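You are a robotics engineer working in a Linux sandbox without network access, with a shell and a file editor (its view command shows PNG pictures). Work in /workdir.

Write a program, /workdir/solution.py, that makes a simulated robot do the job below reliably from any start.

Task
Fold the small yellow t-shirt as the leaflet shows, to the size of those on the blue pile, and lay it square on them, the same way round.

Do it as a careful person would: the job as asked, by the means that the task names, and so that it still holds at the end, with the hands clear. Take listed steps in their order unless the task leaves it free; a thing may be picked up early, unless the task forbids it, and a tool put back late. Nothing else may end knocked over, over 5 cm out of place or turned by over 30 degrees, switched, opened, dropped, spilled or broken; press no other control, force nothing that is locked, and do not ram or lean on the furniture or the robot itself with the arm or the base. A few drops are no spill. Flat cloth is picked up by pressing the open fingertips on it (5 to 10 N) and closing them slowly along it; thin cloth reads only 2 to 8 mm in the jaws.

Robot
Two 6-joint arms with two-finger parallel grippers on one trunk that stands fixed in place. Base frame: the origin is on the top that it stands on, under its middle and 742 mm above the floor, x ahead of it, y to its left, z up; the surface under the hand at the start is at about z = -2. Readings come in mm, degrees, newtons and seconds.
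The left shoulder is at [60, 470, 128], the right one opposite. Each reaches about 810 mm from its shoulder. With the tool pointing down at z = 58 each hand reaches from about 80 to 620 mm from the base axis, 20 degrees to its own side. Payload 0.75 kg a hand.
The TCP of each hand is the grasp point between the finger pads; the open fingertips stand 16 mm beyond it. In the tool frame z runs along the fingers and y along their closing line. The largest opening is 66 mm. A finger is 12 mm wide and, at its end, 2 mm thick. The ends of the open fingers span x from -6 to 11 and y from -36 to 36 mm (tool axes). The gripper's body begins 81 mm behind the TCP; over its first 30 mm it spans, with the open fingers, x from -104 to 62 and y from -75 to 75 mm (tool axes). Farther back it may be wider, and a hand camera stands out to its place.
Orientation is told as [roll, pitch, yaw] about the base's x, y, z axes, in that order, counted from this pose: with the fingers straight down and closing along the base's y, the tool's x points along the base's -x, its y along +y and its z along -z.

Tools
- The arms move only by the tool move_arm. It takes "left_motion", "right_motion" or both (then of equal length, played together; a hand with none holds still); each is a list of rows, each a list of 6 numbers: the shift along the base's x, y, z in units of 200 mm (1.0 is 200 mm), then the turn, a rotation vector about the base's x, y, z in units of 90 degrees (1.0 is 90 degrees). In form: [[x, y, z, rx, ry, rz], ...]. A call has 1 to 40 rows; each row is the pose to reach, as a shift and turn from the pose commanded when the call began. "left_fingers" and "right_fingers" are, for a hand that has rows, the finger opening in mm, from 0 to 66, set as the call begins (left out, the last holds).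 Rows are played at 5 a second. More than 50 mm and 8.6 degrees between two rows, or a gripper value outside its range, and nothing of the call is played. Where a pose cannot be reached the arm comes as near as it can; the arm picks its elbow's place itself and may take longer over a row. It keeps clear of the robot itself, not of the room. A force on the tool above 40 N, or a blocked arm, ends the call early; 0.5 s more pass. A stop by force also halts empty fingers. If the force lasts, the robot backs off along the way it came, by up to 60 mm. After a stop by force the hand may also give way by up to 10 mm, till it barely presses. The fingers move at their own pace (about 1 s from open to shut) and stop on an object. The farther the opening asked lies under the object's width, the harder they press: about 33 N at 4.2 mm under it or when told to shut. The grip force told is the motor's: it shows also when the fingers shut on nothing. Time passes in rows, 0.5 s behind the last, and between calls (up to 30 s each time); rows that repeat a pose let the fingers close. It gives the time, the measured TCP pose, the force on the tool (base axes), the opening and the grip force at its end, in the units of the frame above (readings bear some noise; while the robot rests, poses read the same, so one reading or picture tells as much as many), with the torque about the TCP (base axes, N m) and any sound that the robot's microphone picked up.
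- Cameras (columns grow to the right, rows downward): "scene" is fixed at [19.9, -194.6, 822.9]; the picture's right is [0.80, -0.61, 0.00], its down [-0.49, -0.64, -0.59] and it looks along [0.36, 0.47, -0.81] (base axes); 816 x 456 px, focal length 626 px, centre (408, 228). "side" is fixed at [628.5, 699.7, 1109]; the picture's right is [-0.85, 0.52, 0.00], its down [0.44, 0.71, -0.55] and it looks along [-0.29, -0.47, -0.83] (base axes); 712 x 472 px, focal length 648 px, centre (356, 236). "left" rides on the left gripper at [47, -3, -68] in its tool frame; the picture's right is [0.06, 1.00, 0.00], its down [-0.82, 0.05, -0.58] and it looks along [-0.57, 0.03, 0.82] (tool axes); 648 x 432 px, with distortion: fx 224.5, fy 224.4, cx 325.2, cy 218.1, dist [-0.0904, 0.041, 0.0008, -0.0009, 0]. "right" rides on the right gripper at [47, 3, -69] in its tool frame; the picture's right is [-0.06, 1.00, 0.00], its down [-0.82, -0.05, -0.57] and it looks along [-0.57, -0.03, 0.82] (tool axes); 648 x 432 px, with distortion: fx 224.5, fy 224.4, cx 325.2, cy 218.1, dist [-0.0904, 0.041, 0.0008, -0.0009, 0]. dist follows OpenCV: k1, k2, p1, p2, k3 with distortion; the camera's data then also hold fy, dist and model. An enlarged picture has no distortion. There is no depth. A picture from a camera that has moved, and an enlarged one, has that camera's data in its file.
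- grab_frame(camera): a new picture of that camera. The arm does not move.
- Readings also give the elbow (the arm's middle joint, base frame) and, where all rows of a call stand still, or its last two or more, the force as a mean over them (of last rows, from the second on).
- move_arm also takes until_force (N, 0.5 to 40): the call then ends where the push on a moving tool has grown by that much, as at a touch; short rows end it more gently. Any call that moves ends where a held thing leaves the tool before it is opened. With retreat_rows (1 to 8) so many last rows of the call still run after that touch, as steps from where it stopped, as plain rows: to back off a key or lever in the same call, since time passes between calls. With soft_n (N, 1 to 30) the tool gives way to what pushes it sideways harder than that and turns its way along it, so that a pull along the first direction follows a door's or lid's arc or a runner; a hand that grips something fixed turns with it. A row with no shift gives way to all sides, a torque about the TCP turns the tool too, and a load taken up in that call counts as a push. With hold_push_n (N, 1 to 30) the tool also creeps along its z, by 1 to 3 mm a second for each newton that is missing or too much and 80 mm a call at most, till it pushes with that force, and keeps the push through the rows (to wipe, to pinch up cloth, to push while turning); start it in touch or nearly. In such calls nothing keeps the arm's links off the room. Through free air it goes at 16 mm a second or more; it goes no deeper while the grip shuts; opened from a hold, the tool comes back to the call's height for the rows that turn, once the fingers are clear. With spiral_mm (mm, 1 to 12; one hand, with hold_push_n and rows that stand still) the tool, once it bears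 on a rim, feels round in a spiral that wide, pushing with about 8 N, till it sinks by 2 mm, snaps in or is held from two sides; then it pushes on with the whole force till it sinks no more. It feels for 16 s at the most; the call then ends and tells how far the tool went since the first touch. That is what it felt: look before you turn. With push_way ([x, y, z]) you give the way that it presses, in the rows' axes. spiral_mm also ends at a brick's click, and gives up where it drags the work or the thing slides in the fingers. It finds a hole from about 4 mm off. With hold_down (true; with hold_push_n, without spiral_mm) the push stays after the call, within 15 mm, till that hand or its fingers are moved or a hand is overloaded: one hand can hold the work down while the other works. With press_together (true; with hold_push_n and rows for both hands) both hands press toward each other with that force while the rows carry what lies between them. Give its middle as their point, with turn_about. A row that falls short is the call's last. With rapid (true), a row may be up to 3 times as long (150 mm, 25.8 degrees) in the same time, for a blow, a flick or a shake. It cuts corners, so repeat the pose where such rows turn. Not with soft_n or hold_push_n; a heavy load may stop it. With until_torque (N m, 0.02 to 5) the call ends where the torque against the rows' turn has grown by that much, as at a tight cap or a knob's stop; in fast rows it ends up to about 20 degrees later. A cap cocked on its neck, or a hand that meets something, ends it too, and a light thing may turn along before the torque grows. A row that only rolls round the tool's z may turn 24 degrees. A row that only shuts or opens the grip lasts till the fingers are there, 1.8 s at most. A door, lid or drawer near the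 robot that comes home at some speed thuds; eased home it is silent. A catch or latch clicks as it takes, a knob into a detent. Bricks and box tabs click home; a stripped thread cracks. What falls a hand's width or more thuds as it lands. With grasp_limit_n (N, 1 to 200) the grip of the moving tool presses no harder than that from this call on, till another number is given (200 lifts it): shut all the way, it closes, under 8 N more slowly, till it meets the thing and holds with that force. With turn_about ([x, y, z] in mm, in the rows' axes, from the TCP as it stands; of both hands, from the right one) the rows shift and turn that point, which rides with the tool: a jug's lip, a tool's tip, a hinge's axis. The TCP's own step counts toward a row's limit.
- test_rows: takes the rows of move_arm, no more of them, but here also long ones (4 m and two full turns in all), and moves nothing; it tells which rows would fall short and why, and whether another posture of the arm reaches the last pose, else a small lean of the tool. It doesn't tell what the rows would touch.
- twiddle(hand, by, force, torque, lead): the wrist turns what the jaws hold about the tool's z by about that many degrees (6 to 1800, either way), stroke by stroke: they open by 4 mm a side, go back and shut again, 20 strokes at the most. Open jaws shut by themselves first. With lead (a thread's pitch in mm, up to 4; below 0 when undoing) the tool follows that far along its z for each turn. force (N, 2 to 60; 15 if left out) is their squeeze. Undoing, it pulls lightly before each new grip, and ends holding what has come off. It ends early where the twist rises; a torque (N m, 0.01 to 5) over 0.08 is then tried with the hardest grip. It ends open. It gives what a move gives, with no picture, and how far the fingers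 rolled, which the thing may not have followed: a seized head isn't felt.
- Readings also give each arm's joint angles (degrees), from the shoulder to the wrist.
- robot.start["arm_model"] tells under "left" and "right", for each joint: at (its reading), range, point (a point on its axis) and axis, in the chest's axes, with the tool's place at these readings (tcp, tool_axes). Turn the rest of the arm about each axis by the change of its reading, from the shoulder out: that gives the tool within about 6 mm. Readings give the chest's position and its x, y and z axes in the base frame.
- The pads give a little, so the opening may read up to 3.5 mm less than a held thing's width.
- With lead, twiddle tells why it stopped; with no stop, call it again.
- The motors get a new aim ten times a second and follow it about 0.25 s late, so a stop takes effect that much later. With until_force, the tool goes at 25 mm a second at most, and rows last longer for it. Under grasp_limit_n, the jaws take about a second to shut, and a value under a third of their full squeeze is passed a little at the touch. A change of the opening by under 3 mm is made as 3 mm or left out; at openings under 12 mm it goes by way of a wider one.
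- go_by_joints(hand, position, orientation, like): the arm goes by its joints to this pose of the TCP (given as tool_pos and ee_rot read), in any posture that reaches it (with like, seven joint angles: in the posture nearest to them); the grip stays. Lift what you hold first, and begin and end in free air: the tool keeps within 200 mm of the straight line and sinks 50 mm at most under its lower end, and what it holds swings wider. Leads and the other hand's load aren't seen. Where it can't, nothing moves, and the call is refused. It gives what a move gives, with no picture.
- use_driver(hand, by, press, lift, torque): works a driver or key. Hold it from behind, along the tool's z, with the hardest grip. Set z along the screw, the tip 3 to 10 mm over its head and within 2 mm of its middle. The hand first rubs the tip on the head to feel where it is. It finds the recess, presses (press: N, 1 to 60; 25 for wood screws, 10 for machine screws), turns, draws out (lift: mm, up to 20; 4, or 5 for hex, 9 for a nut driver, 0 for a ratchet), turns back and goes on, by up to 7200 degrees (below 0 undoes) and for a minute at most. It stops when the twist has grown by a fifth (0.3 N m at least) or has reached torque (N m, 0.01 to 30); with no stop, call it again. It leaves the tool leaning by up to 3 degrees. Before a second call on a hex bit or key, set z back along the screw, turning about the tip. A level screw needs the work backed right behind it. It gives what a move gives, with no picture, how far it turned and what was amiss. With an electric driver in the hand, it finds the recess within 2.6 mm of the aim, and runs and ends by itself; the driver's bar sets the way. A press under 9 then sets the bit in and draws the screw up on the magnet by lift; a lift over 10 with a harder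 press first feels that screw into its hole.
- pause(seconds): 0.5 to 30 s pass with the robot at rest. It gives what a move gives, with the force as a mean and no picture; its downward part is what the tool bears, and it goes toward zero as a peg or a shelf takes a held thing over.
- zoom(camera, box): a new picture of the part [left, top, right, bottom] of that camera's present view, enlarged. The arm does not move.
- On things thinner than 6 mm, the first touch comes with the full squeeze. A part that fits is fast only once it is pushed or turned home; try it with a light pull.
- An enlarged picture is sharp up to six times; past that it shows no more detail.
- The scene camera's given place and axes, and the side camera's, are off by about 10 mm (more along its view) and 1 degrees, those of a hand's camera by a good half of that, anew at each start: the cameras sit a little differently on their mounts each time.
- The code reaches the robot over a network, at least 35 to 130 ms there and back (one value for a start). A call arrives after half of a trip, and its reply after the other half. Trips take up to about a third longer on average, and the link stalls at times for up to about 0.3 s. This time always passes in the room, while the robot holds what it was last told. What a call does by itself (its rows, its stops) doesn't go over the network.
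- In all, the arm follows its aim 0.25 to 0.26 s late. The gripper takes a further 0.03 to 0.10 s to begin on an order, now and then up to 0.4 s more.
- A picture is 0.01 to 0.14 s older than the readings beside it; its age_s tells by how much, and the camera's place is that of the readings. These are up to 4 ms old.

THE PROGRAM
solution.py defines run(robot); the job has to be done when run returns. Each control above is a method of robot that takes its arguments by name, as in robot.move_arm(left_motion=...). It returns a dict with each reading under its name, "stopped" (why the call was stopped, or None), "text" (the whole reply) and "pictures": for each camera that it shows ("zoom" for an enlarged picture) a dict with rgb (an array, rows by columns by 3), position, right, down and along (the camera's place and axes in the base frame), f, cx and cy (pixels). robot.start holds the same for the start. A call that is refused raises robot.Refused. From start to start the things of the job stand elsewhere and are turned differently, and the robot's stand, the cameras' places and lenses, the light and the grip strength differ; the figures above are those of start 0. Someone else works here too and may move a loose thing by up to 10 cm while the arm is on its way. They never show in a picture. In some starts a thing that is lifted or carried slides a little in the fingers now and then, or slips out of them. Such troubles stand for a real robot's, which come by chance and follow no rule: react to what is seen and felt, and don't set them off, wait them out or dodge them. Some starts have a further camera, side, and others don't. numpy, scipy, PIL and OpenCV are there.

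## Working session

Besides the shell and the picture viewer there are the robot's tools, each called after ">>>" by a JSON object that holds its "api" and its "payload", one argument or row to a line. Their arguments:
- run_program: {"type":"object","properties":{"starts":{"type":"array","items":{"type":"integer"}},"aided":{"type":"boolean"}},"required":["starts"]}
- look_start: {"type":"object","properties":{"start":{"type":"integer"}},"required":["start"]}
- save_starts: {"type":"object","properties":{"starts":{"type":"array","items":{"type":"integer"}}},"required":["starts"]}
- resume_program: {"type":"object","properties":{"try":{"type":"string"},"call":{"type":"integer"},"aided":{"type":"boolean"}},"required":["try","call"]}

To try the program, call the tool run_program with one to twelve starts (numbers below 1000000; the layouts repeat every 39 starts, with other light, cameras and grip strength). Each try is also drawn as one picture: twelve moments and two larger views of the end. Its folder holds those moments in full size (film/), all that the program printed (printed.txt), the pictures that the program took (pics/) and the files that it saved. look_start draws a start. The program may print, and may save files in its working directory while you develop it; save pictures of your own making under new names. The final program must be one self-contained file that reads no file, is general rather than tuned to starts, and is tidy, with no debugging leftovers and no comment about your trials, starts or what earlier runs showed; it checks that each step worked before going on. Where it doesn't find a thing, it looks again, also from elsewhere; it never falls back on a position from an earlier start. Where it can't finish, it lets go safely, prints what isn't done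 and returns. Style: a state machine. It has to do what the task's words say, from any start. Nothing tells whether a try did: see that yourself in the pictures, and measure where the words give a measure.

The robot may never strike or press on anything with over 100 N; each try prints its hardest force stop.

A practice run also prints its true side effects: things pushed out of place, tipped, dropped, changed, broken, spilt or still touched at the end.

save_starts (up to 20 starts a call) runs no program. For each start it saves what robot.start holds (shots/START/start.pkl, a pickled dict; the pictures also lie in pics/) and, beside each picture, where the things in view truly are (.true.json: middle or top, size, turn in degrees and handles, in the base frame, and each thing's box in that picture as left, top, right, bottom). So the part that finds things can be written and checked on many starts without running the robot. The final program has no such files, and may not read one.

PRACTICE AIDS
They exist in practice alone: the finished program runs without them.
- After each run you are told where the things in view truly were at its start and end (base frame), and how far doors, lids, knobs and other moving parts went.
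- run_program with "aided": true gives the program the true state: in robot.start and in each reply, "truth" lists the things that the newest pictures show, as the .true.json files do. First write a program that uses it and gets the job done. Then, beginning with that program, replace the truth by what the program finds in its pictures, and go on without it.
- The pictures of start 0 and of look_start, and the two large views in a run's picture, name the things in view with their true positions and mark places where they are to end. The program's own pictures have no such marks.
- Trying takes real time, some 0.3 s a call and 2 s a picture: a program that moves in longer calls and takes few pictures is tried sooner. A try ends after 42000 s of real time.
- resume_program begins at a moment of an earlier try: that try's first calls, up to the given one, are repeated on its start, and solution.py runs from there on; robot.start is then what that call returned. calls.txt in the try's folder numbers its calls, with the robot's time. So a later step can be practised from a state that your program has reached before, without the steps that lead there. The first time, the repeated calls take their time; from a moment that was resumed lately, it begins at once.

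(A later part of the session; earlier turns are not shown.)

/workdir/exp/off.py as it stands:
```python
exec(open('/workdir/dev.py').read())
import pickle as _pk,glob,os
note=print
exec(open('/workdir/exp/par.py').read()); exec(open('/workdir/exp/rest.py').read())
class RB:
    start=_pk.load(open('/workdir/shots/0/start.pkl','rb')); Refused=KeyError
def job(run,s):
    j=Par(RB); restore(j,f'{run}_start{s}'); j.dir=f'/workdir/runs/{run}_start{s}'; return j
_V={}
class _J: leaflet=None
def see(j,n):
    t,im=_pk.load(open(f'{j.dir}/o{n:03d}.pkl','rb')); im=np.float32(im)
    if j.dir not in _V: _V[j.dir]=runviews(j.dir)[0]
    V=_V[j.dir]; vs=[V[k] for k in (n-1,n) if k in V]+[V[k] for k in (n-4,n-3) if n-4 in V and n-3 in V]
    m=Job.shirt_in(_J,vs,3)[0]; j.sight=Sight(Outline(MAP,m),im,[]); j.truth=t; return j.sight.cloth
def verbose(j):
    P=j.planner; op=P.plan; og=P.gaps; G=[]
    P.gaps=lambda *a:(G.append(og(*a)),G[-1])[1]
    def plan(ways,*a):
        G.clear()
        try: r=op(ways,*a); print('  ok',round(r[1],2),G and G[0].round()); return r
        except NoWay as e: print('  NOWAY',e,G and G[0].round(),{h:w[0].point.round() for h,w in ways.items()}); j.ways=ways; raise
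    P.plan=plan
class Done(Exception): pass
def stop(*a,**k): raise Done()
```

```bash
cd /workdir && for s in 1443 1474 1448 1463; do echo == $s; grep -E "^(NOTE|BLOCK|ROUND|TROUBLE|places)" runs/024_start$s/notes.txt | cut -c1-250 | head -24; done; cat om.py ov.py
```

```text
== 1443
NOTE pile [ 245 -131   -2] [ 251 -131   -2] [ 249 -141   -5] [217 178   5   5]
places {'rope': (array([240., 224.]), 300, np.float64(2.5)), 'spread': (array([180., 284.]), -15, np.float64(1.5)), 'flat': (array([444., 164.]), 180, np.float64(5.1))} level {'left': np.float64(-0.1559036845481785), 'right': np.float64(0.11092689419
places {'rope': (array([252., 212.]), 300, np.float64(2.3)), 'spread': (array([180., 284.]), -15, np.float64(1.8)), 'flat': (array([444., 164.]), 180, np.float64(5.0))} level {'left': np.float64(-0.1559036845481785), 'right': np.float64(0.11092689419
places {'rope': (array([240., 224.]), 300, np.float64(2.5)), 'spread': (array([180., 284.]), -15, np.float64(1.5)), 'flat': (array([444., 164.]), 180, np.float64(5.1))} level {'left': np.float64(-0.1559036845481785), 'right': np.float64(0.11092689419
ROUND 1 area 30651 like 0.0 len None print None -> string_out
ROUND 2 area 68217 like 0.78 len [416.9 107.8] print False -> spread_by_ends
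ROUND 3 area 89797 like 0.62 len [429.2 181.8] print True -> spread_by_ends
ROUND 4 area 104145 like 0.95 len [313.4 241.3] print False -> lay_by_hem
NOTE slide [451 165] -178 to [458 172] -183
ROUND 5 area 135630 like 0.97 len [431.8 204. ] print False -> assess
ROUND 6 area 140762 like 0.95 len [436.6 243.7] print False -> fold_side
NOTE side [1] [87 86 91 90 88 89 87] [-150 -152 -158 -162 -200 -205 -171] [ -4 434] neck -2.0
NOTE slide [470 162] 177 to [465 133] 187
NOTE side [1] [84 86 87 88 86 87 79] [-156 -153 -152 -155 -221 -247 -166] [ -3 431] neck -10.0
NOTE side [ 1 -1] [84 84 87 90 88 89 82] [ -80  -83  -86  -89 -130 -122 -100] [ -3 433] neck -6.0
NOTE side [ 1 -1] [83 82 86 88 86 86 80] [-82 -82 -87 -86 -86 -86 -92] [ -2 433] neck -8.0
NOTE slide [460 153] 189 to [363 131] 169
NOTE side [ 1 -1] [80 83 88 89 86 85 76] [-85 -85 -88 -87 -86 -85 -96] [ -4 430] neck -16.0
NOTE slide [377 143] 173 to [513 127] 173
NOTE pile [ 244 -131   -3] [ 251 -131   -2] [ 249 -141   -5] [217 178   4   6]
BLOCK packet [325 154] 169.6 [237 182   3   8] carry_to_pile
BLOCK laid [ -5 -10] 2.7 [228 186   2   6] collar -2 [ 244 -134   -2] [ 251 -131   -2] [ 249 -141   -5] [41] uncurl
BLOCK laid [-5 -6] 0.1 [224 185   2   5] collar -4 [ 244 -136   -1] [ 251 -132   -3] [ 249 -143   -6] [33] finish
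ROUND 7 area 37298 like 0.0 len None print None -> string_out
== 1474
NOTE pile [ 166 -152   -7] [ 171 -151   -6] [ 169 -165   -8] [217 179   4   6]
places {'rope': (array([252., 212.]), 150, np.float64(1.8)), 'spread': (array([168., 284.]), -15, np.float64(2.1)), 'flat': (array([408., 248.]), 195, np.float64(5.4))} level {'left': np.float64(-4.240464832475766), 'right': np.float64(-3.27690584796
places {'rope': (array([408., -16.]), 0, np.float64(0.4)), 'spread': (array([168., 284.]), -15, np.float64(2.1)), 'flat': (array([456., 200.]), 185, np.float64(5.1))} level {'left': np.float64(-4.240464832475766), 'right': np.float64(-3.2769058479672
places {'rope': (array([252., 212.]), 150, np.float64(1.8)), 'spread': (array([168., 284.]), -15, np.float64(2.1)), 'flat': (array([408., 248.]), 195, np.float64(5.4))} level {'left': np.float64(-4.240464832475766), 'right': np.float64(-3.27690584796
ROUND 1 area 29722 like 0.0 len None print None -> string_out
ROUND 2 area 61503 like 0.0 len [321.7 205.4] print True -> spread_by_ends
ROUND 3 area 100453 like 0.96 len [336.7 228.2] print False -> lay_by_hem
NOTE slide [422 252] -168 to [459 195] -178
ROUND 4 area 140161 like 0.98 len [433.1 230.9] print False -> assess
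ROUND 5 area 140415 like 0.99 len [434.5 217.3] print False -> fold_side
NOTE side [1] [93 89 90 90 89 90 92] [-157 -159 -162 -155 -210 -197 -170] [ -5 432] neck -10.0
NOTE slide [464 186] -175 to [453 173] -165
NOTE side [1] [93 88 90 90 89 90 93] [-159 -162 -158 -160 -214 -203 -166] [ -6 430] neck -12.0
NOTE side [ 1 -1] [84 81 83 85 84 84 84] [ -76  -79  -85  -84 -142 -103  -84] [ -5 429] neck -22.0
NOTE side [ 1 -1] [83 81 84 85 86 85 86] [-78 -80 -85 -84 -84 -87 -86] [ -4 430] neck -18.0
ROUND 6 area 70965 like 0.0 len None print None -> spread_by_ends
ROUND 7 area 86571 like 0.85 len [422.5 140.7] print False -> lay_by_hem
ROUND 8 area 121623 like 0.89 len [412.6 200.8] print False -> fold_side
NOTE side [1] [80 84 87 87 90 81 77] [-147 -153 -151 -152 -170 -184 -130] [ -7 413] neck None
NOTE slide [423 236] -164 to [438 229] -154
NOTE side [1] [86 81 86 87 90 83 82] [-146 -152 -151 -158 -201 -203 -137] [ -6 413] neck None
NOTE side [ 1 -1] [83 80 87 89 92 86 82] [ -84  -86  -87  -87  -95 -105  -78] [ -7 416] neck None
NOTE slide [435 245] -154 to [375 234] -174
NOTE side [ 1 -1] [82 84 91 92 92 83 81] [ -86  -90  -90  -87 -108 -111  -88] [ -8 406] neck None
== 1448
NOTE pile [  -8 -200  -13] [  -6 -202  -12] [ -10 -217  -15] [214 175   3   5]
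places {'rope': (array([228.,  -4.]), 188, np.float64(0.0)), 'spread': (array([ 216., -280.]), 5, np.float64(8.2)), 'flat': (array([312., 212.]), 200, np.float64(16.5))} level {'left': np.float64(-1.8644299056350633), 'right': np.float64(-2.229762962
places {'rope': (array([240.,  -4.]), 0, np.float64(0.0)), 'spread': (array([168., -16.]), 0, np.float64(0.0)), 'flat': (array([480., 104.]), 180, np.float64(0.1))} level {'left': np.float64(-1.8644299056350633), 'right': np.float64(-2.22976296243984
places {'rope': (array([240.,  -4.]), 0, np.float64(0.0)), 'spread': (array([168., -16.]), 0, np.float64(0.0)), 'flat': (array([480., 104.]), 180, np.float64(0.1))} level {'left': np.float64(-1.8644299056350633), 'right': np.float64(-2.22976296243984
ROUND 1 area 29038 like 0.0 len None print None -> string_out
ROUND 2 area 54351 like 0.0 len [160.5 276.7] print False -> spread_by_ends
ROUND 3 area 99963 like 0.49 len [448.3 195.2] print True -> spread_by_ends
ROUND 4 area 107829 like 0.99 len [320.  246.7] print False -> lay_by_hem
ROUND 5 area 132950 like 0.97 len [420.2 194.1] print False -> fold_side
NOTE side [1] [78 81 82 80 81 83 86] [-149 -142 -147 -152 -199 -188 -151] [ -1 423] neck 2.0
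NOTE slide [503 103] -178 to [495   0] -178
NOTE side [1] [90 83 83 82 84 86 88] [-157 -149 -151 -154 -214 -224 -160] [ -6 430] neck 0.0
NOTE side [ 1 -1] [88 86 79 78 80 79 78] [-84 -82 -80 -77 -77 -81 -77] [ -5 417] neck None
NOTE slide [505  20] -173 to [472  72] -188
NOTE side [ 1 -1] [75 78 80 77 79 78 79] [-88 -82 -78 -76 -77 -81 -82] [ -1 427] neck -14.0
NOTE slide [477  62] -189 to [509  78] -189
NOTE pile [  -8 -200  -13] [  -6 -202  -12] [ -10 -217  -15] [213 175   5   5]
BLOCK packet [325 107] 170.3 [232 163   3   4] carry_to_pile
BLOCK laid [26 -1] -2.2 [183 176   3   4] collar 34 [  -8 -199  -13] [  -6 -202  -12] [ -10 -217  -15] [67] take_off
ROUND 6 area 42669 like 0.0 len None print None -> spread_by_ends
ROUND 7 area 67324 like 0.31 len [358.3 221.5] print False -> spread_by_ends
ROUND 8 area 96414 like 0.54 len [417.7 156.4] print False -> spread_by_ends
ROUND 9 area 82692 like 0.56 len [300.1 236.6] print True -> lay_by_hem
ROUND 10 area 125759 like 0.93 len [417.  187.2] print True -> lay_by_hem
== 1463
NOTE pile [ 145 -247  -15] [ 153 -246  -15] [ 149 -252  -17] [215 176   4   5]
places {'rope': (array([252., 128.]), 165, np.float64(0.1)), 'spread': (array([ 0., 68.]), -5, np.float64(18.6)), 'flat': (array([312., 152.]), 190, np.float64(15.0))} level {'left': np.float64(-2.7463068511862048), 'right': np.float64(-2.69858664219
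places {'rope': (array([396.,   8.]), 0, np.float64(0.0)), 'spread': (array([156., 116.]), -10, np.float64(0.1)), 'flat': (array([480., 116.]), 180, np.float64(0.1))} level {'left': np.float64(-2.7463068511862048), 'right': np.float64(-2.698586642192
places {'rope': (array([372.,   8.]), 188, np.float64(0.0)), 'spread': (array([144., 128.]), -15, np.float64(0.2)), 'flat': (array([480., 116.]), 180, np.float64(0.1))} level {'left': np.float64(-2.7463068511862048), 'right': np.float64(-2.6985866421
ROUND 1 area 29805 like 0.0 len None print None -> string_out
ROUND 2 area 58700 like 0.0 len [153.  169.8] print False -> spread_by_ends
ROUND 3 area 94531 like 0.4 len [455.2 239.1] print True -> spread_by_ends
ROUND 4 area 110727 like 0.98 len [327.3 244.8] print False -> lay_by_hem
ROUND 5 area 138289 like 0.97 len [435.4 193.8] print False -> fold_side
NOTE side [1] [83 83 84 83 83 87 90] [-150 -145 -151 -156 -191 -184 -158] [ -4 431] neck 6.0
NOTE slide [497  93] 178 to [489 -34] 178
NOTE side [1] [89 84 87 83 83 88 92] [-151 -154 -150 -155 -212 -242 -166] [ -3 427] neck 8.0
NOTE side [ 1 -1] [92 89 82 76 77 81 83] [-76 -82 -82 -80 -80 -79 -77] [ -8 420] neck -4.0
NOTE slide [506  -6] 186 to [461  43] 166
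NOTE side [ 1 -1] [81 81 84 80 78 79 81] [-82 -83 -82 -78 -79 -80 -83] [ -2 435] neck -10.0
NOTE slide [465  43] 166 to [505  43] 166
NOTE pile [ 145 -248  -15] [ 153 -246  -15] [ 149 -252  -17] [216 176   3   5]
BLOCK packet [323  89] 168.3 [238 160   4   3] carry_to_pile
BLOCK laid [  6 -13] 2.4 [199 177   3   6] collar 10 [ 146 -249  -13] [ 153 -246  -15] [ 149 -252  -17] [64] uncurl
BLOCK laid [  5 -12] 0.4 [203 174   4   4] collar 6 [ 147 -249  -12] [ 153 -246  -15] [ 149 -252  -17] [53] take_off
ROUND 6 area 51858 like 0.0 len [131.8 239.4] print True -> spread_by_ends
ROUND 7 area 78860 like 0.77 len [422.9 143.8] print False -> lay_by_hem
ROUND 8 area 134617 like 0.88 len [435.1 209.1] print False -> fold_side
NOTE side [1] [83 84 84 83 84 84 85] [-135 -147 -151 -153 -197 -206 -176] [ -6 436] neck 2.0
# om.py RUN COLS W start/n,n ... : mosaics
import sys,cv2,numpy as np,os,glob
run,cols,W=sys.argv[1],int(sys.argv[2]),int(sys.argv[3]); ims=[]
for a in sys.argv[4:]:
    s,ns=a.split('/'); d=f'runs/{run}_start{s}'; have=sorted(int(f.split('/o')[-1][:-4]) for f in glob.glob(d+'/o[0-9]*.png'))
    ns=[n for n in have if int(ns.split('-')[0])<=n<=int(ns.split('-')[1])] if '-' in ns else map(int,ns.split(','))
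    for n in ns:
        im=cv2.imread(f'{d}/o{n:03d}.png'); im=cv2.resize(im,(W,W*440//620),interpolation=cv2.INTER_AREA); cv2.putText(im,f'{s}/{n}',(2,12),0,.45,(0,0,255),1); ims.append(im)
while len(ims)%cols: ims.append(ims[0]*0)
cv2.imwrite(os.environ.get('O','v/a.png'),np.vstack([np.hstack(ims[i:i+cols]) for i in range(0,len(ims),cols)]))
# ov.py RUN COLS start/n,n.. : mosaics with true points (red: now, green: previous look) and grips since the previous look
exec(open('/workdir/exp/off.py').read())
run,cols=sys.argv[1],int(sys.argv[2]); ims=[]; W=int(os.environ.get('W',380))
for a in sys.argv[3:]:
    s,ns=a.split('/'); d=f'runs/{run}_start{s}'; L=pickle.load(open(d+'/log.pkl','rb')); e=pickle.load(open(d+'/cal.pkl','rb'))[0]; have=sorted(int(f.split('/o')[-1][:-4]) for f in glob.glob(d+'/o[0-9]*.pkl')); c=None
    for n in map(int,ns.split(',')):
        t,im=pickle.load(open(f'{d}/o{n:03d}.pkl','rb')); c=np.array(t['centre'][:2]) if c is None else c
        G=Grid(c-280,c+280,560/W); x=np.uint8(np.clip(cv2.remap(np.float32(im),np.float32(MAP.pixel(G.xy)),None,cv2.INTER_CUBIC)*220,0,255))[:W,:W,::-1].copy(); px=lambda p:tuple(map(int,G.pixel(p)))
        for p in [*t['own_corners'],t['neck']]: cv2.circle(x,px(p),3,(0,0,255),-1)
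        nx=min([k for k in have if k>n]+[len(L)])
        P=[[forward(h,inverse(h,*read_pose(o,h))+e[h][:6])[0] for h in HANDS] for nm,kw,o in L[n:nx] if nm=='move_arm' and all(o[h+'_gripper_width']<12 for h in HANDS)]
        if P:
            for k in (0,1): cv2.arrowedLine(x,px(P[0][k]),px(P[-1][k]),(255,0,0),1,tipLength=.05)
        x=x[::-1,::-1].copy(); cv2.putText(x,f'{s}/{n}',(2,12),0,.45,(0,0,255),1); ims.append(x)
while len(ims)%cols: ims.append(ims[0]*0)
cv2.imwrite('v/a.png',np.vstack([np.hstack(ims[i:i+cols]) for i in range(0,len(ims),cols)]))
```

```bash
cd /workdir && for d in runs/02[234]_*; do grep -E "^BLOCK" $d/notes.txt | sed "s|^|${d:5:3} ${d:14} $(( ${d:14} % 39 )) |" | sed -E 's/\[ *-?[0-9]+ +-?[0-9]+ +-?[0-9]+\] //g' | cut -c1-140; done
```

```text
022 1366 1 BLOCK strip [488 -22] 179.2 [429 170  13  20]
022 1366 1 BLOCK packet [325  -6] -178.0 [227 180   2   3]
022 1366 1 BLOCK laid [  1 -14] 5.4 [205 189   2   4] [53] uncurl
022 1366 1 BLOCK laid [  3 -13] 5.4 [213 190   4   6] [53] square_up
022 1366 1 BLOCK laid [ 1 -6] 2.4 [210 189   2   7] [53] square_up
022 1366 1 BLOCK laid [ 0 -6] 2.8 [210 189   2   9] [52] finish
022 1367 2 BLOCK strip [61 -9] -10.7 [410 172  11  30]
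022 1367 2 BLOCK packet [188 -34] -7.2 [237 184   3   3]
022 1367 2 BLOCK laid [ -2 128] -44.0 [295 157  20  32] [46] take_off
022 1369 4 BLOCK strip [485  72] 178.3 [430 158  10   3]
022 1369 4 BLOCK packet [327 103] 178.9 [227 165   6   4]
022 1369 4 BLOCK laid [ 0 -9] 3.1 [215 184  10  10] [47] uncurl
022 1369 4 BLOCK laid [ 1 -8] 2.8 [214 184   9  10] [47] square_up
022 1369 4 BLOCK laid [ 2 -2] -0.1 [211 184  12  10] [49] finish
022 1370 5 BLOCK strip [480  47] 175.5 [426 186  11  16]
022 1370 5 BLOCK packet [326  85] 174.1 [223 191  27  10]
022 1371 6 BLOCK strip [457 136] -177.7 [425 173   8   5]
022 1371 6 BLOCK packet [316 137] -177.2 [227 177   1   4]
022 1371 6 BLOCK laid [ 0 -8] 4.1 [212 185   4   5] [51] uncurl
022 1371 6 BLOCK laid [ 1 -8] 3.7 [213 183   3   5] [49] square_up
022 1371 6 BLOCK laid [ 2 -5] 2.3 [212 184   4   6] [43] square_up
022 1371 6 BLOCK laid [ 0 -5] 1.8 [212 184   4   7] [43] finish
022 1372 7 BLOCK strip [419 192] -173.2 [426 153   9   4]
022 1372 7 BLOCK packet [306 165] -175.5 [220 163   4   3]
022 1372 7 BLOCK laid [ 0 -9] 3.6 [210 175   5   7] [48] uncurl
022 1372 7 BLOCK laid [ 1 -6] 2.2 [208 176   4   6] [48] square_up
022 1372 7 BLOCK laid [ 2 -5] 0.9 [207 174   6   8] [47] square_up
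022 1372 7 BLOCK laid [ 2 -1] -1.3 [206 172   6   8] [47] finish
022 1376 11 BLOCK strip [502  11] -169.3 [430 163   4   6]
022 1376 11 BLOCK packet [326 -17] -166.1 [219 164   6   5]
022 1376 11 BLOCK laid [-12   1] -2.4 [216 183   2   9] [49] uncurl
022 1376 11 BLOCK laid [-12   0] -2.8 [216 184   2   8] [48] square_up
022 1376 11 BLOCK laid [-15   0] -2.3 [219 186   3   9] [49] square_up
022 1376 11 BLOCK laid [-15  -3] -1.3 [220 186   3  11] [49] finish
022 1377 12 BLOCK strip [438  99] 174.8 [425 157  11  11]
022 1377 12 BLOCK packet [326 121] 174.8 [228 157   4   6]
022 1377 12 BLOCK laid [ 0 -2] -0.9 [218 171   3   5] [49] uncurl
022 1377 12 BLOCK laid [ 1 -2] -0.6 [216 170   3   6] [47] square_up
022 1377 12 BLOCK laid [ 0 -1] -1.1 [215 171   5   7] [46] square_up
022 1377 12 BLOCK laid [0 0] -2.3 [216 171   5  10] [46] finish
022 1385 20 BLOCK strip [464  18] 164.0 [420 167  14  21]
022 1385 20 BLOCK packet [322  76] 161.3 [223 179   2  19]
022 1385 20 BLOCK laid [ 1 -3] 0.2 [210 184   3   6] [50] uncurl
022 1385 20 BLOCK laid [ 2 -2] -0.5 [213 183   3   5] [49] finish
022 1388 23 BLOCK strip [485 -49] 174.0 [438 177  12  15]
022 1388 23 BLOCK packet [309 -33] 174.6 [227 186   4   2]
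022 1388 23 BLOCK laid [ 0 -3] 2.6 [216 193   1   3] [49] uncurl
022 1388 23 BLOCK laid [0 1] 0.3 [218 195   2   2] [42] square_up
022 1388 23 BLOCK laid [2 0] -1.0 [217 189   2   6] [41] square_up
022 1388 23 BLOCK laid [0 0] -1.1 [218 189   2   6] [43] finish
022 1395 30 BLOCK strip [477  83] 178.0 [427 145   4   3]
022 1395 30 BLOCK packet [319 100] -179.5 [218 148   3   5]
023 1404 0 BLOCK packet [319 164] -175.4 [223 175   3   6] carry_to_pile
023 1404 0 BLOCK laid [ 1 -8] 2.1 [211 185   0   5] collar 10 [51] uncurl
023 1404 0 BLOCK laid [ 1 -6] 1.5 [211 187   1   5] collar 20 [38] take_off
023 1406 2 BLOCK packet [180 -42] -9.2 [243 179   4   6] carry_to_pile
023 1406 2 BLOCK laid [  5 174] -58.0 [318 155  19  36] collar 42 [56] take_off
023 1414 10 BLOCK packet [317 105] 171.4 [228 176   3   4] carry_to_pile
023 1414 10 BLOCK laid [ 8 18] -8.3 [203 186  16  20] collar 24 [63] uncurl
023 1414 10 BLOCK laid [ 6 16] -7.4 [206 187  17  20] collar 20 [62] take_off
023 1422 18 BLOCK packet [322 139] 175.5 [226 182   3   7] carry_to_pile
023 1422 18 BLOCK laid [-10  -9] 4.0 [208 189   3   5] collar 2 [45] uncurl
023 1422 18 BLOCK laid [-11  -9] 3.0 [209 187   1   3] collar 4 [44] square_up
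023 1422 18 BLOCK laid [-12  -6] 1.8 [211 185   3   6] collar 12 [44] square_up
023 1422 18 BLOCK laid [-16  -7] 2.1 [213 184   3   7] collar 2 [41] square_up
023 1422 18 BLOCK laid [-16  -6] 1.8 [213 185   3   7] collar -8 [42] take_off
023 1422 18 BLOCK packet [319 133] 174.8 [223 185   4   2] carry_to_pile
023 1422 18 BLOCK laid [1 0] -0.5 [211 195   3   7] collar 14 [53] uncurl
023 1422 18 BLOCK laid [2 0] -1.3 [213 196   3   8] collar 4 [54] take_off
023 1426 22 BLOCK packet [312 104] -153.5 [219 175   4   4] carry_to_pile
023 1426 22 BLOCK laid [-38 -45] 11.2 [259 177  14  24] collar -16 [61] take_off
023 1428 24 BLOCK packet [329 124] 169.5 [230 180   5   4] carry_to_pile
023 1428 24 BLOCK laid [  2 -16] 6.2 [221 184   2   5] collar 16 [51] uncurl
023 1428 24 BLOCK laid [  1 -14] 4.4 [215 183   1   4] collar 16 [50] square_up
023 1428 24 BLOCK laid [ 0 -2] 0.1 [213 184   3   9] collar 18 [47] finish
023 1430 26 BLOCK packet [318  98] 172.3 [222 175   2   7] carry_to_pile
023 1430 26 BLOCK laid [  0 -18] 7.6 [206 181   3   6] collar 20 [44] uncurl
023 1430 26 BLOCK laid [  0 -16] 5.9 [209 181   4   6] collar 16 [40] square_up
023 1430 26 BLOCK laid [ 0 -4] 1.9 [208 180   6   9] collar 18 [38] finish
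023 1435 31 BLOCK packet [325 196] -172.3 [233 190   2   2] assess
023 1438 34 BLOCK packet [184 -56] -12.5 [234 188   4  10] carry_to_pile
023 1438 34 BLOCK laid [ 0 -1] 2.3 [212 197   4   7] collar 14 [63] uncurl
023 1438 34 BLOCK laid [ 0 -2] 2.1 [225 196   4   7] collar -16 [42] take_off
024 1443 0 BLOCK packet [325 154] 169.6 [237 182   3   8] carry_to_pile
024 1443 0 BLOCK laid [ -5 -10] 2.7 [228 186   2   6] collar -2 [41] uncurl
024 1443 0 BLOCK laid [-5 -6] 0.1 [224 185   2   5] collar -4 [33] finish
024 1443 0 BLOCK packet [328 144] -179.3 [237 154   1   9] assess
024 1444 1 BLOCK packet [329 120] 178.9 [237 156   2   5] carry_to_pile
024 1444 1 BLOCK laid [  2 -17] 6.1 [215 173   2   4] collar 14 [49] uncurl
024 1444 1 BLOCK laid [  1 -13] 4.0 [214 174   1   4] collar 34 [44] take_off
024 1444 1 BLOCK packet [323   5] -176.1 [236 159   3   5] carry_to_pile
024 1444 1 BLOCK laid [  6 -10] 3.6 [205 166   1   3] collar 2 [81] uncurl
024 1444 1 BLOCK laid [ 5 -9] 2.9 [206 166   1   4] collar 28 [57] take_off
024 1445 2 BLOCK packet [207 -28] -15.2 [235 181   7   5] carry_to_pile
024 1445 2 BLOCK laid [ -7 -15] 2.7 [221 192   2   6] collar 6 [54] uncurl
024 1445 2 BLOCK laid [ -7 -15] 2.8 [223 193   2   5] collar 4 [44] square_up
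024 1445 2 BLOCK laid [-8 -4] -2.3 [219 188   2   4] collar 0 [49] square_up
024 1445 2 BLOCK laid [-21   4] -6.0 [215 184   2   5] collar 18 [50] square_up
024 1445 2 BLOCK laid [-21  -1] -2.9 [198 183   5   8] collar -10 [52] take_off
024 1445 2 BLOCK packet [206 -27] -10.7 [228 165   8   5] carry_to_pile
024 1445 2 BLOCK laid [ 1 -3] -3.1 [204 176   5   6] collar -18 [68] uncurl
024 1445 2 BLOCK laid [ 2 -3] -3.3 [204 177   5   6] collar 2 [56] take_off
024 1448 5 BLOCK packet [325 107] 170.3 [232 163   3   4] carry_to_pile
024 1448 5 BLOCK laid [26 -1] -2.2 [183 176   3   4] collar 34 [67] take_off
024 1448 5 BLOCK packet [327  88] 165.3 [229 162   4   3] carry_to_pile
024 1448 5 BLOCK laid [ 20 -23] 9.5 [198 179   3   8] collar 28 [50] uncurl
024 1448 5 BLOCK laid [ 20 -24] 9.4 [200 177   2   7] collar 20 [49] take_off
024 1451 8 BLOCK packet [319 159] -173.2 [230 173   2   5] carry_to_pile
024 1451 8 BLOCK laid [-5 45] -13.3 [219 183  18  30] collar 10 [60] uncurl
024 1451 8 BLOCK laid [-3 42] -13.4 [219 181  19  29] collar 16 [58] take_off
024 1452 9 BLOCK packet [178 -43] -19.2 [224 171   6   8] carry_to_pile
024 1452 9 BLOCK laid [  0 -19] 6.6 [205 178   6   5] collar 16 [53] uncurl
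024 1452 9 BLOCK laid [  0 -16] 5.8 [206 178   7   5] collar 26 [46] take_off
024 1455 12 BLOCK packet [332 122] 176.6 [238 166   3   4] carry_to_pile
024 1455 12 BLOCK laid [ 2 -9] 2.2 [201 182   3   4] collar -2 [75] uncurl
024 1455 12 BLOCK laid [ 3 -6] 0.9 [206 182   3   4] collar 0 [52] take_off
024 1459 16 BLOCK packet [ 194 -120] 1.8 [221 187   2   3] carry_to_pile
024 1459 16 BLOCK laid [ 19 -21] 9.6 [214 184   3   5] collar 8 [42] uncurl
024 1459 16 BLOCK laid [ 19 -20] 9.2 [213 185   3   5] collar 10 [36] square_up
024 1459 16 BLOCK laid [1 2] 0.2 [220 182   1   4] collar 10 [40] finish
024 1459 16 BLOCK packet [194 -50] -13.7 [239 178   5   7] carry_to_pile
024 1459 16 BLOCK laid [11 -6] 6.5 [214 180   2   7] collar -2 [44] uncurl
024 1459 16 BLOCK laid [10 -7] 5.0 [210 179   2   8] collar -2 [44] square_up
024 1459 16 BLOCK laid [1 0] 0.1 [210 179   1   4] collar -4 [41] finish
024 1463 20 BLOCK packet [323  89] 168.3 [238 160   4   3] carry_to_pile
024 1463 20 BLOCK laid [  6 -13] 2.4 [199 177   3   6] collar 10 [64] uncurl
024 1463 20 BLOCK laid [  5 -12] 0.4 [203 174   4   4] collar 6 [53] take_off
024 1463 20 BLOCK packet [329 117] 172.8 [246 170   5   9] carry_to_pile
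024 1463 20 BLOCK laid [12 -8] 2.8 [191 177   1   2] collar -30 [66] uncurl
024 1463 20 BLOCK laid [10 -9] 3.8 [221 177   1   5] collar 4 [48] square_up
024 1463 20 BLOCK laid [ 2 -2] -0.0 [225 173   2   5] collar -26 [47] take_off
024 1467 24 BLOCK packet [329 109] 170.7 [239 163   3   6] carry_to_pile
024 1467 24 BLOCK laid [21 -5] 3.8 [188 171   2   2] collar 4 [76] uncurl
024 1467 24 BLOCK laid [21 -5] 3.5 [188 171   2   2] collar 4 [77] take_off
```

```bash
cd /workdir && ls runs/024_start1463/o1*.pkl runs/024_start1448/o1*.pkl runs/024_start1455/o1*.pkl runs/024_start1467/o1*.pkl | tr '\n' ' '; sed -n '/^#157/,/^#172/p' runs/024_start1463/notes.txt | cut -c1-220
```

```text
runs/024_start1448/o109.pkl runs/024_start1448/o124.pkl runs/024_start1448/o139.pkl runs/024_start1448/o146.pkl runs/024_start1448/o160.pkl runs/024_start1448/o170.pkl runs/024_start1448/o187.pkl runs/024_start1455/o111.pkl runs/024_start1455/o127.pkl runs/024_start1455/o140.pkl runs/024_start1455/o155.pkl runs/024_start1455/o165.pkl runs/024_start1455/o184.pkl runs/024_start1455/o196.pkl runs/024_start1463/o114.pkl runs/024_start1463/o129.pkl runs/024_start1463/o144.pkl runs/024_start1463/o157.pkl runs/024_start1463/o171.pkl runs/024_start1463/o181.pkl runs/024_start1463/o199.pkl runs/024_start1467/o111.pkl runs/024_start1467/o127.pkl runs/024_start1467/o141.pkl runs/024_start1467/o155.pkl runs/024_start1467/o168.pkl runs/024_start1467/o185.pkl runs/024_start1467/o199.pkl #157 pic right
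  truth own [[494, 118, 8], [488, -48, 16], [175, -48, 37], [174, 231, 3]] neck [71.0, -13.0, 1.0] open 0.73 top 37.0 {}
NOTE side [1] [89 84 87 83 83 88 92] [-151 -154 -150 -155 -212 -242 -166] [ -3 427] neck 8.0
#158 213.1s/1320 rows 12 l:[467 119  46] F[ 1.1 -0.9  1.3] w31.9/0 r:[179 219  41] F[0.5 0.9 0.7] w31.9/0 
#159 214.4s/1327 rows 4 l:[469 109   3] F[-0.7  0.3  5.4] w31.9/0 r:[186 230  13] F[-0.2 -5.2 10.5] w31.9/0 
#160 215.6s/1342 rows 1 l:[468 109   3] F[-0.7  0.7  8.7] w2.5/26 r:[192 229  13] F[-0.1 -1.1  9.4] w2.8/26 
#161 219.9s/1396 rows 17 l:[458  28  19] F[-2.8  3.6  1.3] w2.2/26 r:[171   1  34] F[1.  0.7 1.5] w2.8/26 
#162 220.7s/1410 rows 1 l:[464  20  18] F[-4.6  5.2  0.5] w2.2/26 r:[172   1  25] F[-0.9 -2.8  1.7] w2.8/26 
#163 221.4s/1426 rows 1 r:[171   5  23] F[ 0.3 -3.6  2.7] w2.8/26 
#164 222.4s/1442 rows 1 l:[465  18  18] F[-3.1  7.  -0.9] w16.2/0 r:[169   7  24] F[-1.6 -3.2  2.1] w15.7/0 
#165 224.0s/1462 rows 5 l:[460 -28  50] F[-0.2  0.3 -1.6] w50.4/0 r:[185 -31  71] F[ 0.4  1.4 -1.7] w49.6/0 
#166 226.8s/1470 rows 10 l:[234 218 366] F[ 1.9 -3.   3. ] w66.1/0 r:[ 229 -169  369] F[0.1 1.2 1.9] w65.5/0 
#167 pic left
#168 pic right
#169 228.4s/1473 rows 4 l:[316 463 370] F[3.3 0.1 4. ] w66.1/0 r:[ 317 -374  366] F[ 2.7 -0.7  2. ] w65.5/0 
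#170 pic left
#171 pic right
  truth own [[507, 1, 15], [508, -27, 15], [202, -77, 29], [176, -22, 35]] neck [102.0, -48.0, 1.0] open 0.46 top 50.0 {}
NOTE side [ 1 -1] [92 89 82 76 77 81 83] [-76 -82 -82 -80 -80 -79 -77] [ -8 420] neck -4.0
#172 232.6s/1479 rows 10 l:[431  49  49] F[ 0.6 -0.8  0.5] w36.1/0 r:[141  17  46] F[-0.6  1.3  1.4] w35.6/0 
```

```bash
cd /workdir && W=400 python3 ov.py 024 4 1463/157,171 1448/146,160 1455/140,155 1467/141,155
```

```text
(no output)
```

View /workdir/v/a.png

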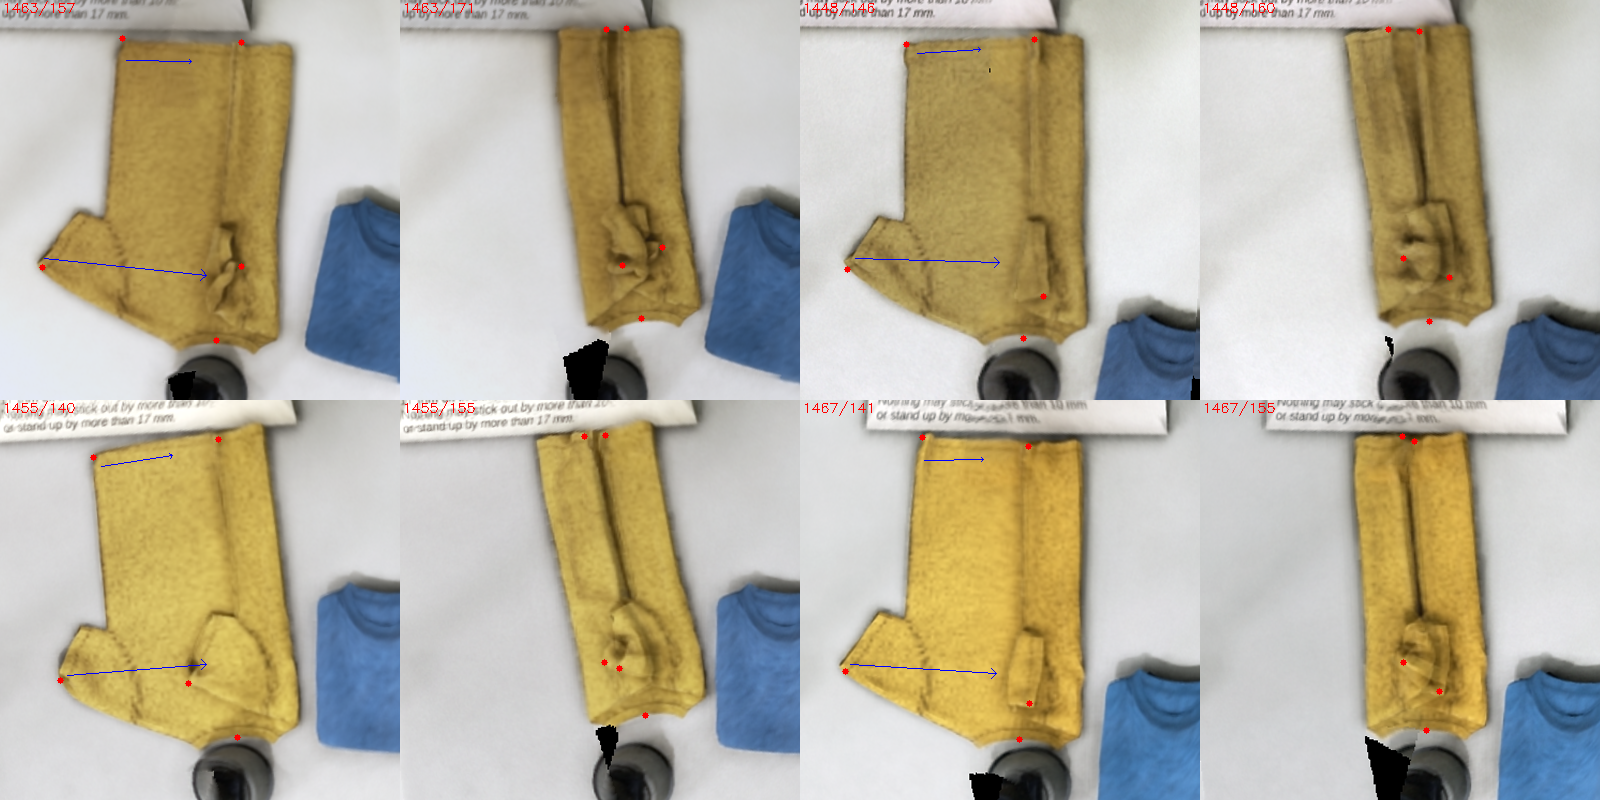

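```bash
cd /workdir && for d in runs/02[1234]_*; do grep -E "^ROUND.*(fold_side|assess)" $d/notes.txt | sed "s|^|${d:5:3} ${d:14} $(( ${d:14} % 39 )) |"; done | sort -k7,7n | awk '{print $1,$2,$3,$5,$7,$9,$11,$12,$NF}' | head -50; grep -E "^(ROUND|TROUBLE|NOTE slide|places)" runs/024_start1477/notes.txt | cut -c1-230 | head -24
```

```text
024 1477 34 3 102712 0.98 [314.2 245.2] assess
024 1452 9 3 104958 0.98 [309.7 233.2] assess
024 1477 34 7 105642 0.99 [317.1 252.4] assess
023 1438 34 3 106236 0.98 [322.2 249.3] assess
024 1477 34 5 106353 0.99 [322.7 250.7] assess
024 1477 34 19 106483 0.99 [323.7 252.7] assess
024 1477 34 23 106497 0.99 [326.5 248.2] assess
024 1477 34 15 106508 0.99 [326.9 253.8] assess
024 1477 34 17 106533 0.99 [320.4 250.6] assess
024 1477 34 9 106656 0.99 [321.8 251.5] assess
024 1477 34 25 106823 0.99 [324. 250.4] assess
024 1477 34 11 106987 0.99 [324.1 252.4] assess
024 1477 34 21 107777 0.99 [326.5 244.6] assess
024 1477 34 13 107813 0.99 [325.2 252.9] assess
024 1451 8 8 116142 0.94 [421.4 203.9] assess
024 1474 31 8 121623 0.89 [412.6 200.8] fold_side
023 1422 18 7 127212 0.93 [426.5 213.1] fold_side
024 1451 8 14 127770 0.98 [431.4 217.1] assess
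024 1452 9 15 131787 0.95 [423.6 217.6] fold_side
023 1438 34 5 132556 0.88 [421.3 211.8] fold_side
024 1448 5 5 132950 0.97 [420.2 194.1] fold_side
023 1404 0 5 133544 0.98 [427.3 225.6] fold_side
024 1459 16 7 133607 0.97 [412.3 204.9] fold_side
024 1451 8 15 134091 0.97 [427.9 245.5] fold_side
024 1444 1 14 134361 0.94 [426.4 195.6] fold_side
023 1426 22 5 134403 0.97 [426.9 194.3] fold_side
024 1463 20 8 134617 0.88 [435.1 209.1] fold_side
023 1430 26 5 134838 0.97 [428.7 195.5] fold_side
023 1422 18 4 134844 0.92 [430.1 208. fold_side
022 1370 5 5 134847 0.92 [429.5 195.5] fold_side
024 1444 1 5 134878 0.94 [428.6 205.7] fold_side
024 1443 0 12 134883 0.98 [431.1 187.8] fold_side
024 1451 8 5 134943 0.97 [426.1 245.8] assess
021 1333 7 5 135351 0.98 [428.8 197.8] fold_side
021 1332 6 7 135567 0.88 [425.9 226.3] fold_side
024 1443 0 5 135630 0.97 [431.8 204. assess
024 1445 2 5 135654 0.98 [425.8 204.1] fold_side
024 1459 16 4 135731 0.94 [421.7 191.2] fold_side
023 1428 24 5 135780 0.92 [430. 194.5] fold_side
021 1350 24 5 136190 0.88 [432.9 203.7] fold_side
024 1451 8 6 136273 0.97 [424.9 252.8] fold_side
022 1377 12 8 136449 0.98 [434.1 224.2] fold_side
024 1448 5 13 136653 0.96 [427.6 205.9] fold_side
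022 1366 1 5 136887 0.87 [430.4 198.5] fold_side
021 1342 16 4 137472 0.93 [414.3 235.1] fold_side
021 1327 1 4 137673 0.93 [433.6 203. fold_side
023 1420 16 5 137679 0.97 [427.2 238.6] fold_side
024 1467 24 4 137686 0.96 [436.6 198.9] fold_side
022 1376 11 5 138035 0.98 [430.3 219.6] fold_side
023 1414 10 5 138039 0.97 [432.4 202.6] fold_side
places {'rope': (array([ 252., -220.]), 38, np.float64(2.2)), 'spread': (array([ 456., -136.]), 185, np.float64(9.5)), 'flat': (array([  48., -100.]), -15, np.float64(2.1))} level {'left': np.float64(-0.9744050734640268), 'right':
ROUND 1 area 29079 like 0.0 len None print None -> string_out
ROUND 2 area 55856 like 0.0 len [173.9 176.5] print False -> spread_by_ends
NOTE slide [ 153 -157] 7 to [  48 -203] -3
ROUND 3 area 102712 like 0.98 len [314.2 245.2] print False -> assess
ROUND 4 area 103621 like 0.97 len [316.3 240.6] print False -> lay_by_hem
NOTE slide [ 139 -163] 5 to [  43 -218] 0
ROUND 5 area 106353 like 0.99 len [322.7 250.7] print False -> assess
ROUND 6 area 106069 like 0.98 len [318.9 248.6] print False -> lay_by_hem
NOTE slide [ 143 -159] 5 to [  54 -214] 0
ROUND 7 area 105642 like 0.99 len [317.1 252.4] print False -> assess
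ROUND 8 area 106434 like 0.99 len [318.  246.2] print False -> lay_by_hem
NOTE slide [ 139 -155] 4 to [  43 -210] -1
ROUND 9 area 106656 like 0.99 len [321.8 251.5] print False -> assess
ROUND 10 area 107811 like 0.96 len [322.7 239.7] print False -> lay_by_hem
NOTE slide [ 136 -152] 3 to [  48 -207] -2
ROUND 11 area 106987 like 0.99 len [324.1 252.4] print False -> assess
ROUND 12 area 108436 like 0.96 len [325.3 238.8] print False -> lay_by_hem
NOTE slide [ 139 -149] 3 to [  51 -204] -2
ROUND 13 area 107813 like 0.99 len [325.2 252.9] print False -> assess
ROUND 14 area 108200 like 0.95 len [324.3 240.7] print False -> lay_by_hem
NOTE slide [ 135 -154] 3 to [  39 -209] -2
ROUND 15 area 106508 like 0.99 len [326.9 253.8] print False -> assess
ROUND 16 area 107491 like 0.96 len [323.5 238.4] print False -> lay_by_hem
```

```bash
cd /workdir && sed -n 272,292p src/80_job.py; python3 om.py 024 4 400 1477/40-135
```

```text
            clear &= unit(view.position - at_height(MAP.xy, z))[..., 2] > 0.62
            mask, seen = mask & (is_yellow(image) | ~clear), seen | clear
        if self.leaflet:
            u, v = np.moveaxis(self.leaflet.local(MAP.xy), -1, 0)
            mask &= (u < 70) | (abs(v) > 1.3 * CARD_HALF_WIDTH)
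        return grown(ndimage.binary_fill_holes(grown(largest_part(grown(mask & seen, -1)), 7)), -6), seen

    def print_shows(self, below=np.inf):
        """Whether the print on the chest shows, no farther from the hem than this."""
        inner = grown(self.sight.cloth.mask, -4) & (self.hem.local(MAP.xy)[..., 0] < below)
        foreign = ~is_yellow(self.sight.image) & (self.sight.image[..., 2] > 0.22)
        return grown(inner & foreign, -1).sum() > 25

    def assess(self):
        """Looks at how the shirt lies and chooses the step that opens it further."""
        self.rounds += 1
        if self.rounds > MOST_ROUNDS:
            return self.finish
        self.undone, self.folded = "the shirt is not spread out", []
        cloth = self.look()
        self.hem, likeness = find_hem(cloth)
```

View /workdir/v/a.png

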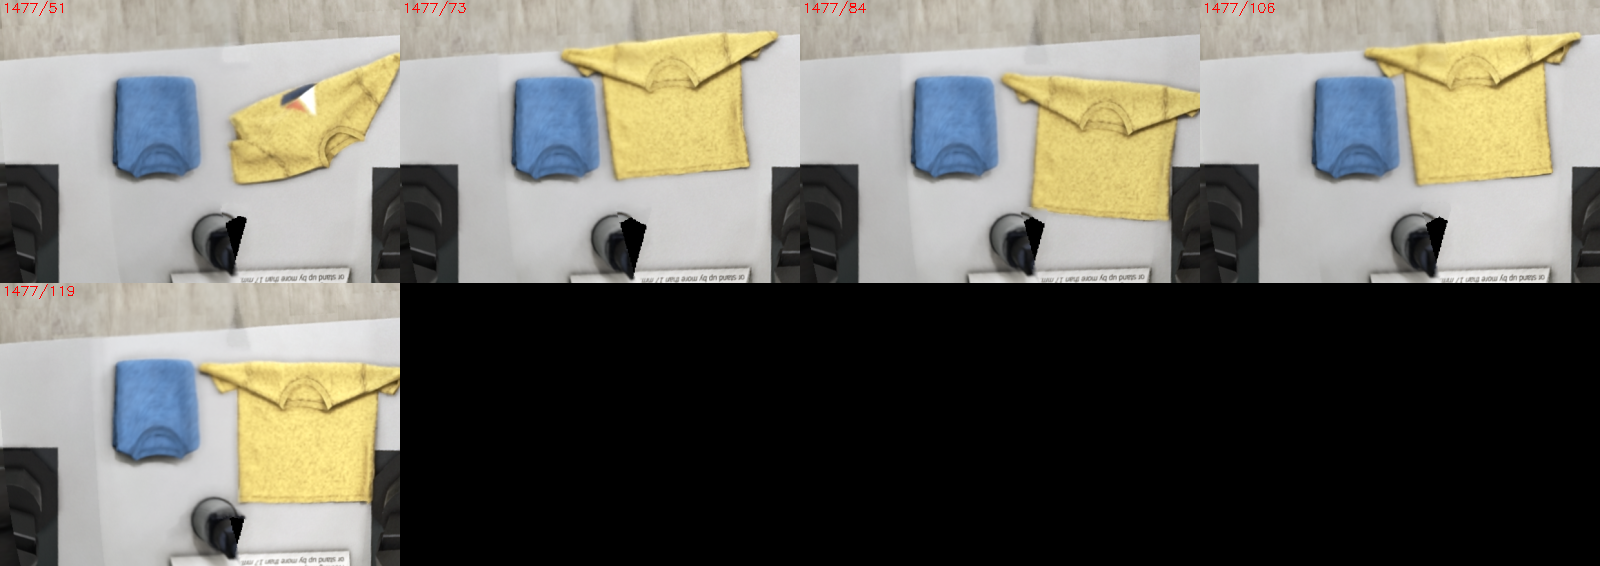

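```bash
cd /workdir && for s in 1451 1452 1455 1474; do echo == $s; grep -B5 -E "^TROUBLE" runs/024_start$s/notes.txt | cut -c1-330; done
```

```text
== 1451
   !! right hand out of reach, approached as far as the arm can: row 1 (row 1: the arm would meet the robot's body; short by 7.0 mm and 0.0 degrees)
#168 229.1s/1565 rows 1 r:[ 99 247   3] F[ 0.  -3.8  0.5] w31.6/0 
   !! right hand out of reach, approached as far as the arm can: row 1 (row 1: the arm would meet the robot's body; short by 6.0 mm and 0.0 degrees)
#169 229.9s/1574 rows 1 r:[ 99 247   3] F[ 0.  -5.3  0.8] w31.6/0 
   !! right hand out of reach, approached as far as the arm can: row 1 (row 1: the arm would meet the robot's body; short by 6.0 mm and 0.0 degrees)
TROUBLE fold_side the fingers feel nothing under them 
== 1452
#84 122.8s/814 rows 1 l:[338 -14  -8] F[1.8 1.4 7.7] w4.0/22 r:[ 312 -462   -8] F[1.7 0.7 3.7] w3.2/22 
#85 126.2s/863 rows 13 l:[ 47  75 356] F[ 0.7 -2.  -0.6] w3.6/22 r:[  93 -345  363] F[ 1.1  1.2 -1.9] w3.2/22 
#86 127.4s/879 rows 3 l:[ 42  80 359] F[-0.1  4.1 -5.1] w3.6/22 r:[  87 -349  363] F[-0.5  1.   0.3] w3.2/22 stopped in row 2 (left hand): the force on the tool changed by as much
#87 128.4s/891 rows 1 l:[ 42  79 354] F[ 0.6 -4.   3.7] w3.6/22 r:[  88 -354  363] F[-1.   0.2 -1.9] w3.2/22 
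#88 130.2s/917 rows 3 l:[ 24  94 346] F[ 0.4 -6.3  3.8] w3.6/22 r:[  69 -368  349] F[0.1 1.8 3.3] w3.2/23 
TROUBLE spread_by_sleeves out of the right hand's reach ['  File "solution.py", line 1743, in spread_by_sleeves', '           ~~~~~~~~~~~^^^^^^^^^^^^^^^^^^^^^^', '    return self.lay_down(place, ridges, min(self.hands.gap() + 2, SPREAD.gap), SPREAD)', '  File "solution.py", line 1732, in lay_down', '                  ~~~~~~~~~~~
--
#119 191.6s/1431 rows 1 l:[96 20 -8] F[1.3 2.4 7.1] w2.4/22 r:[ 385 -359   -8] F[-1.6 -1.8  8.1] w2.4/22 
#120 196.2s/1478 rows 19 l:[ 50  94 360] F[ 0.4 -5.7  3.7] w2.4/22 r:[  66 -332  369] F[-0.4  0.4  2.2] w2.4/22 
#121 198.2s/1497 rows 3 l:[ 25 117 352] F[-1.  -4.5  3. ] w2.4/22 r:[  39 -353  359] F[-0.7  1.3 -2.4] w2.4/22 
#122 200.2s/1517 rows 19 l:[ 59 122 325] F[ 0.  -0.7  2.7] w2.4/22 r:[  61 -353  338] F[-1.2 -0.1  2.3] w2.4/22 
   !! right hand out of reach, approached as far as the arm can: row 3 (row 3: joint 1, 5 at its end (1 is at the shoulder); short by 18.0 mm and 12.0 degrees)
TROUBLE spread_by_ends the left hand did not get there 
== 1455
#286 414.3s/3867 rows 1 l:[449 199   3] F[-2.5  0.2  7.4] w31.9/1 
#287 415.9s/3888 rows 1 l:[449 199   3] F[-0.4 -0.2  6.8] w1.9/33 r:[375 -70   6] F[-0.9  1.4  4.9] w2.7/33 
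#288 419.2s/3939 rows 14 l:[  7 274 462] F[-1.1  0.2 -2.8] w1.9/33 r:[ 25 -14 461] F[-0.2 -0.7 -4. ] w2.5/33 
#289 420.6s/3954 rows 22 l:[-12 280 463] F[-0.4 -1.7  3.3] w1.9/33 r:[ -6 -23 460] F[-0.4  5.1  4. ] w2.5/33 
   !! left hand out of reach, approached as far as the arm can: row 2 (row 2: joint 5 at its end (1 is at the shoulder); short by 11.0 mm and 14.0 degrees)
TROUBLE lay_by_hem the left hand did not get there 
== 1474
#261 358.8s/2701 rows 8 l:[230 235 361] F[ 0.5  0.2 -1.1] w66.0/0 r:[ 229 -141  366] F[1.1 3.3 3.8] w66.0/0 
#262 pic left
#263 pic right
  truth own [[363, 303, 2], [381, 202, 1], [52, 180, 14], [48, 285, 1]] neck [-12.0, 181.0, 3.0] open 0.5 top 28.0 {}
NOTE side [ 1 -1] [82 84 91 92 92 83 81] [ -86  -90  -90  -87 -108 -111  -88] [ -8 406] neck None
TROUBLE fold_hem the arms can do it in none of the ways ['  File "solution.py", line 1952, in fold_hem', '    ~~~~~~~~~~~~~~^^^^^^^^^^^^^^^^^^^^^^^^^^^^^^', '    paths, moves = first_possible(lambda moves: self.plan_fold(moves, way, fold), options)', '  File "solution.py", line 1345, in first_possible']
```

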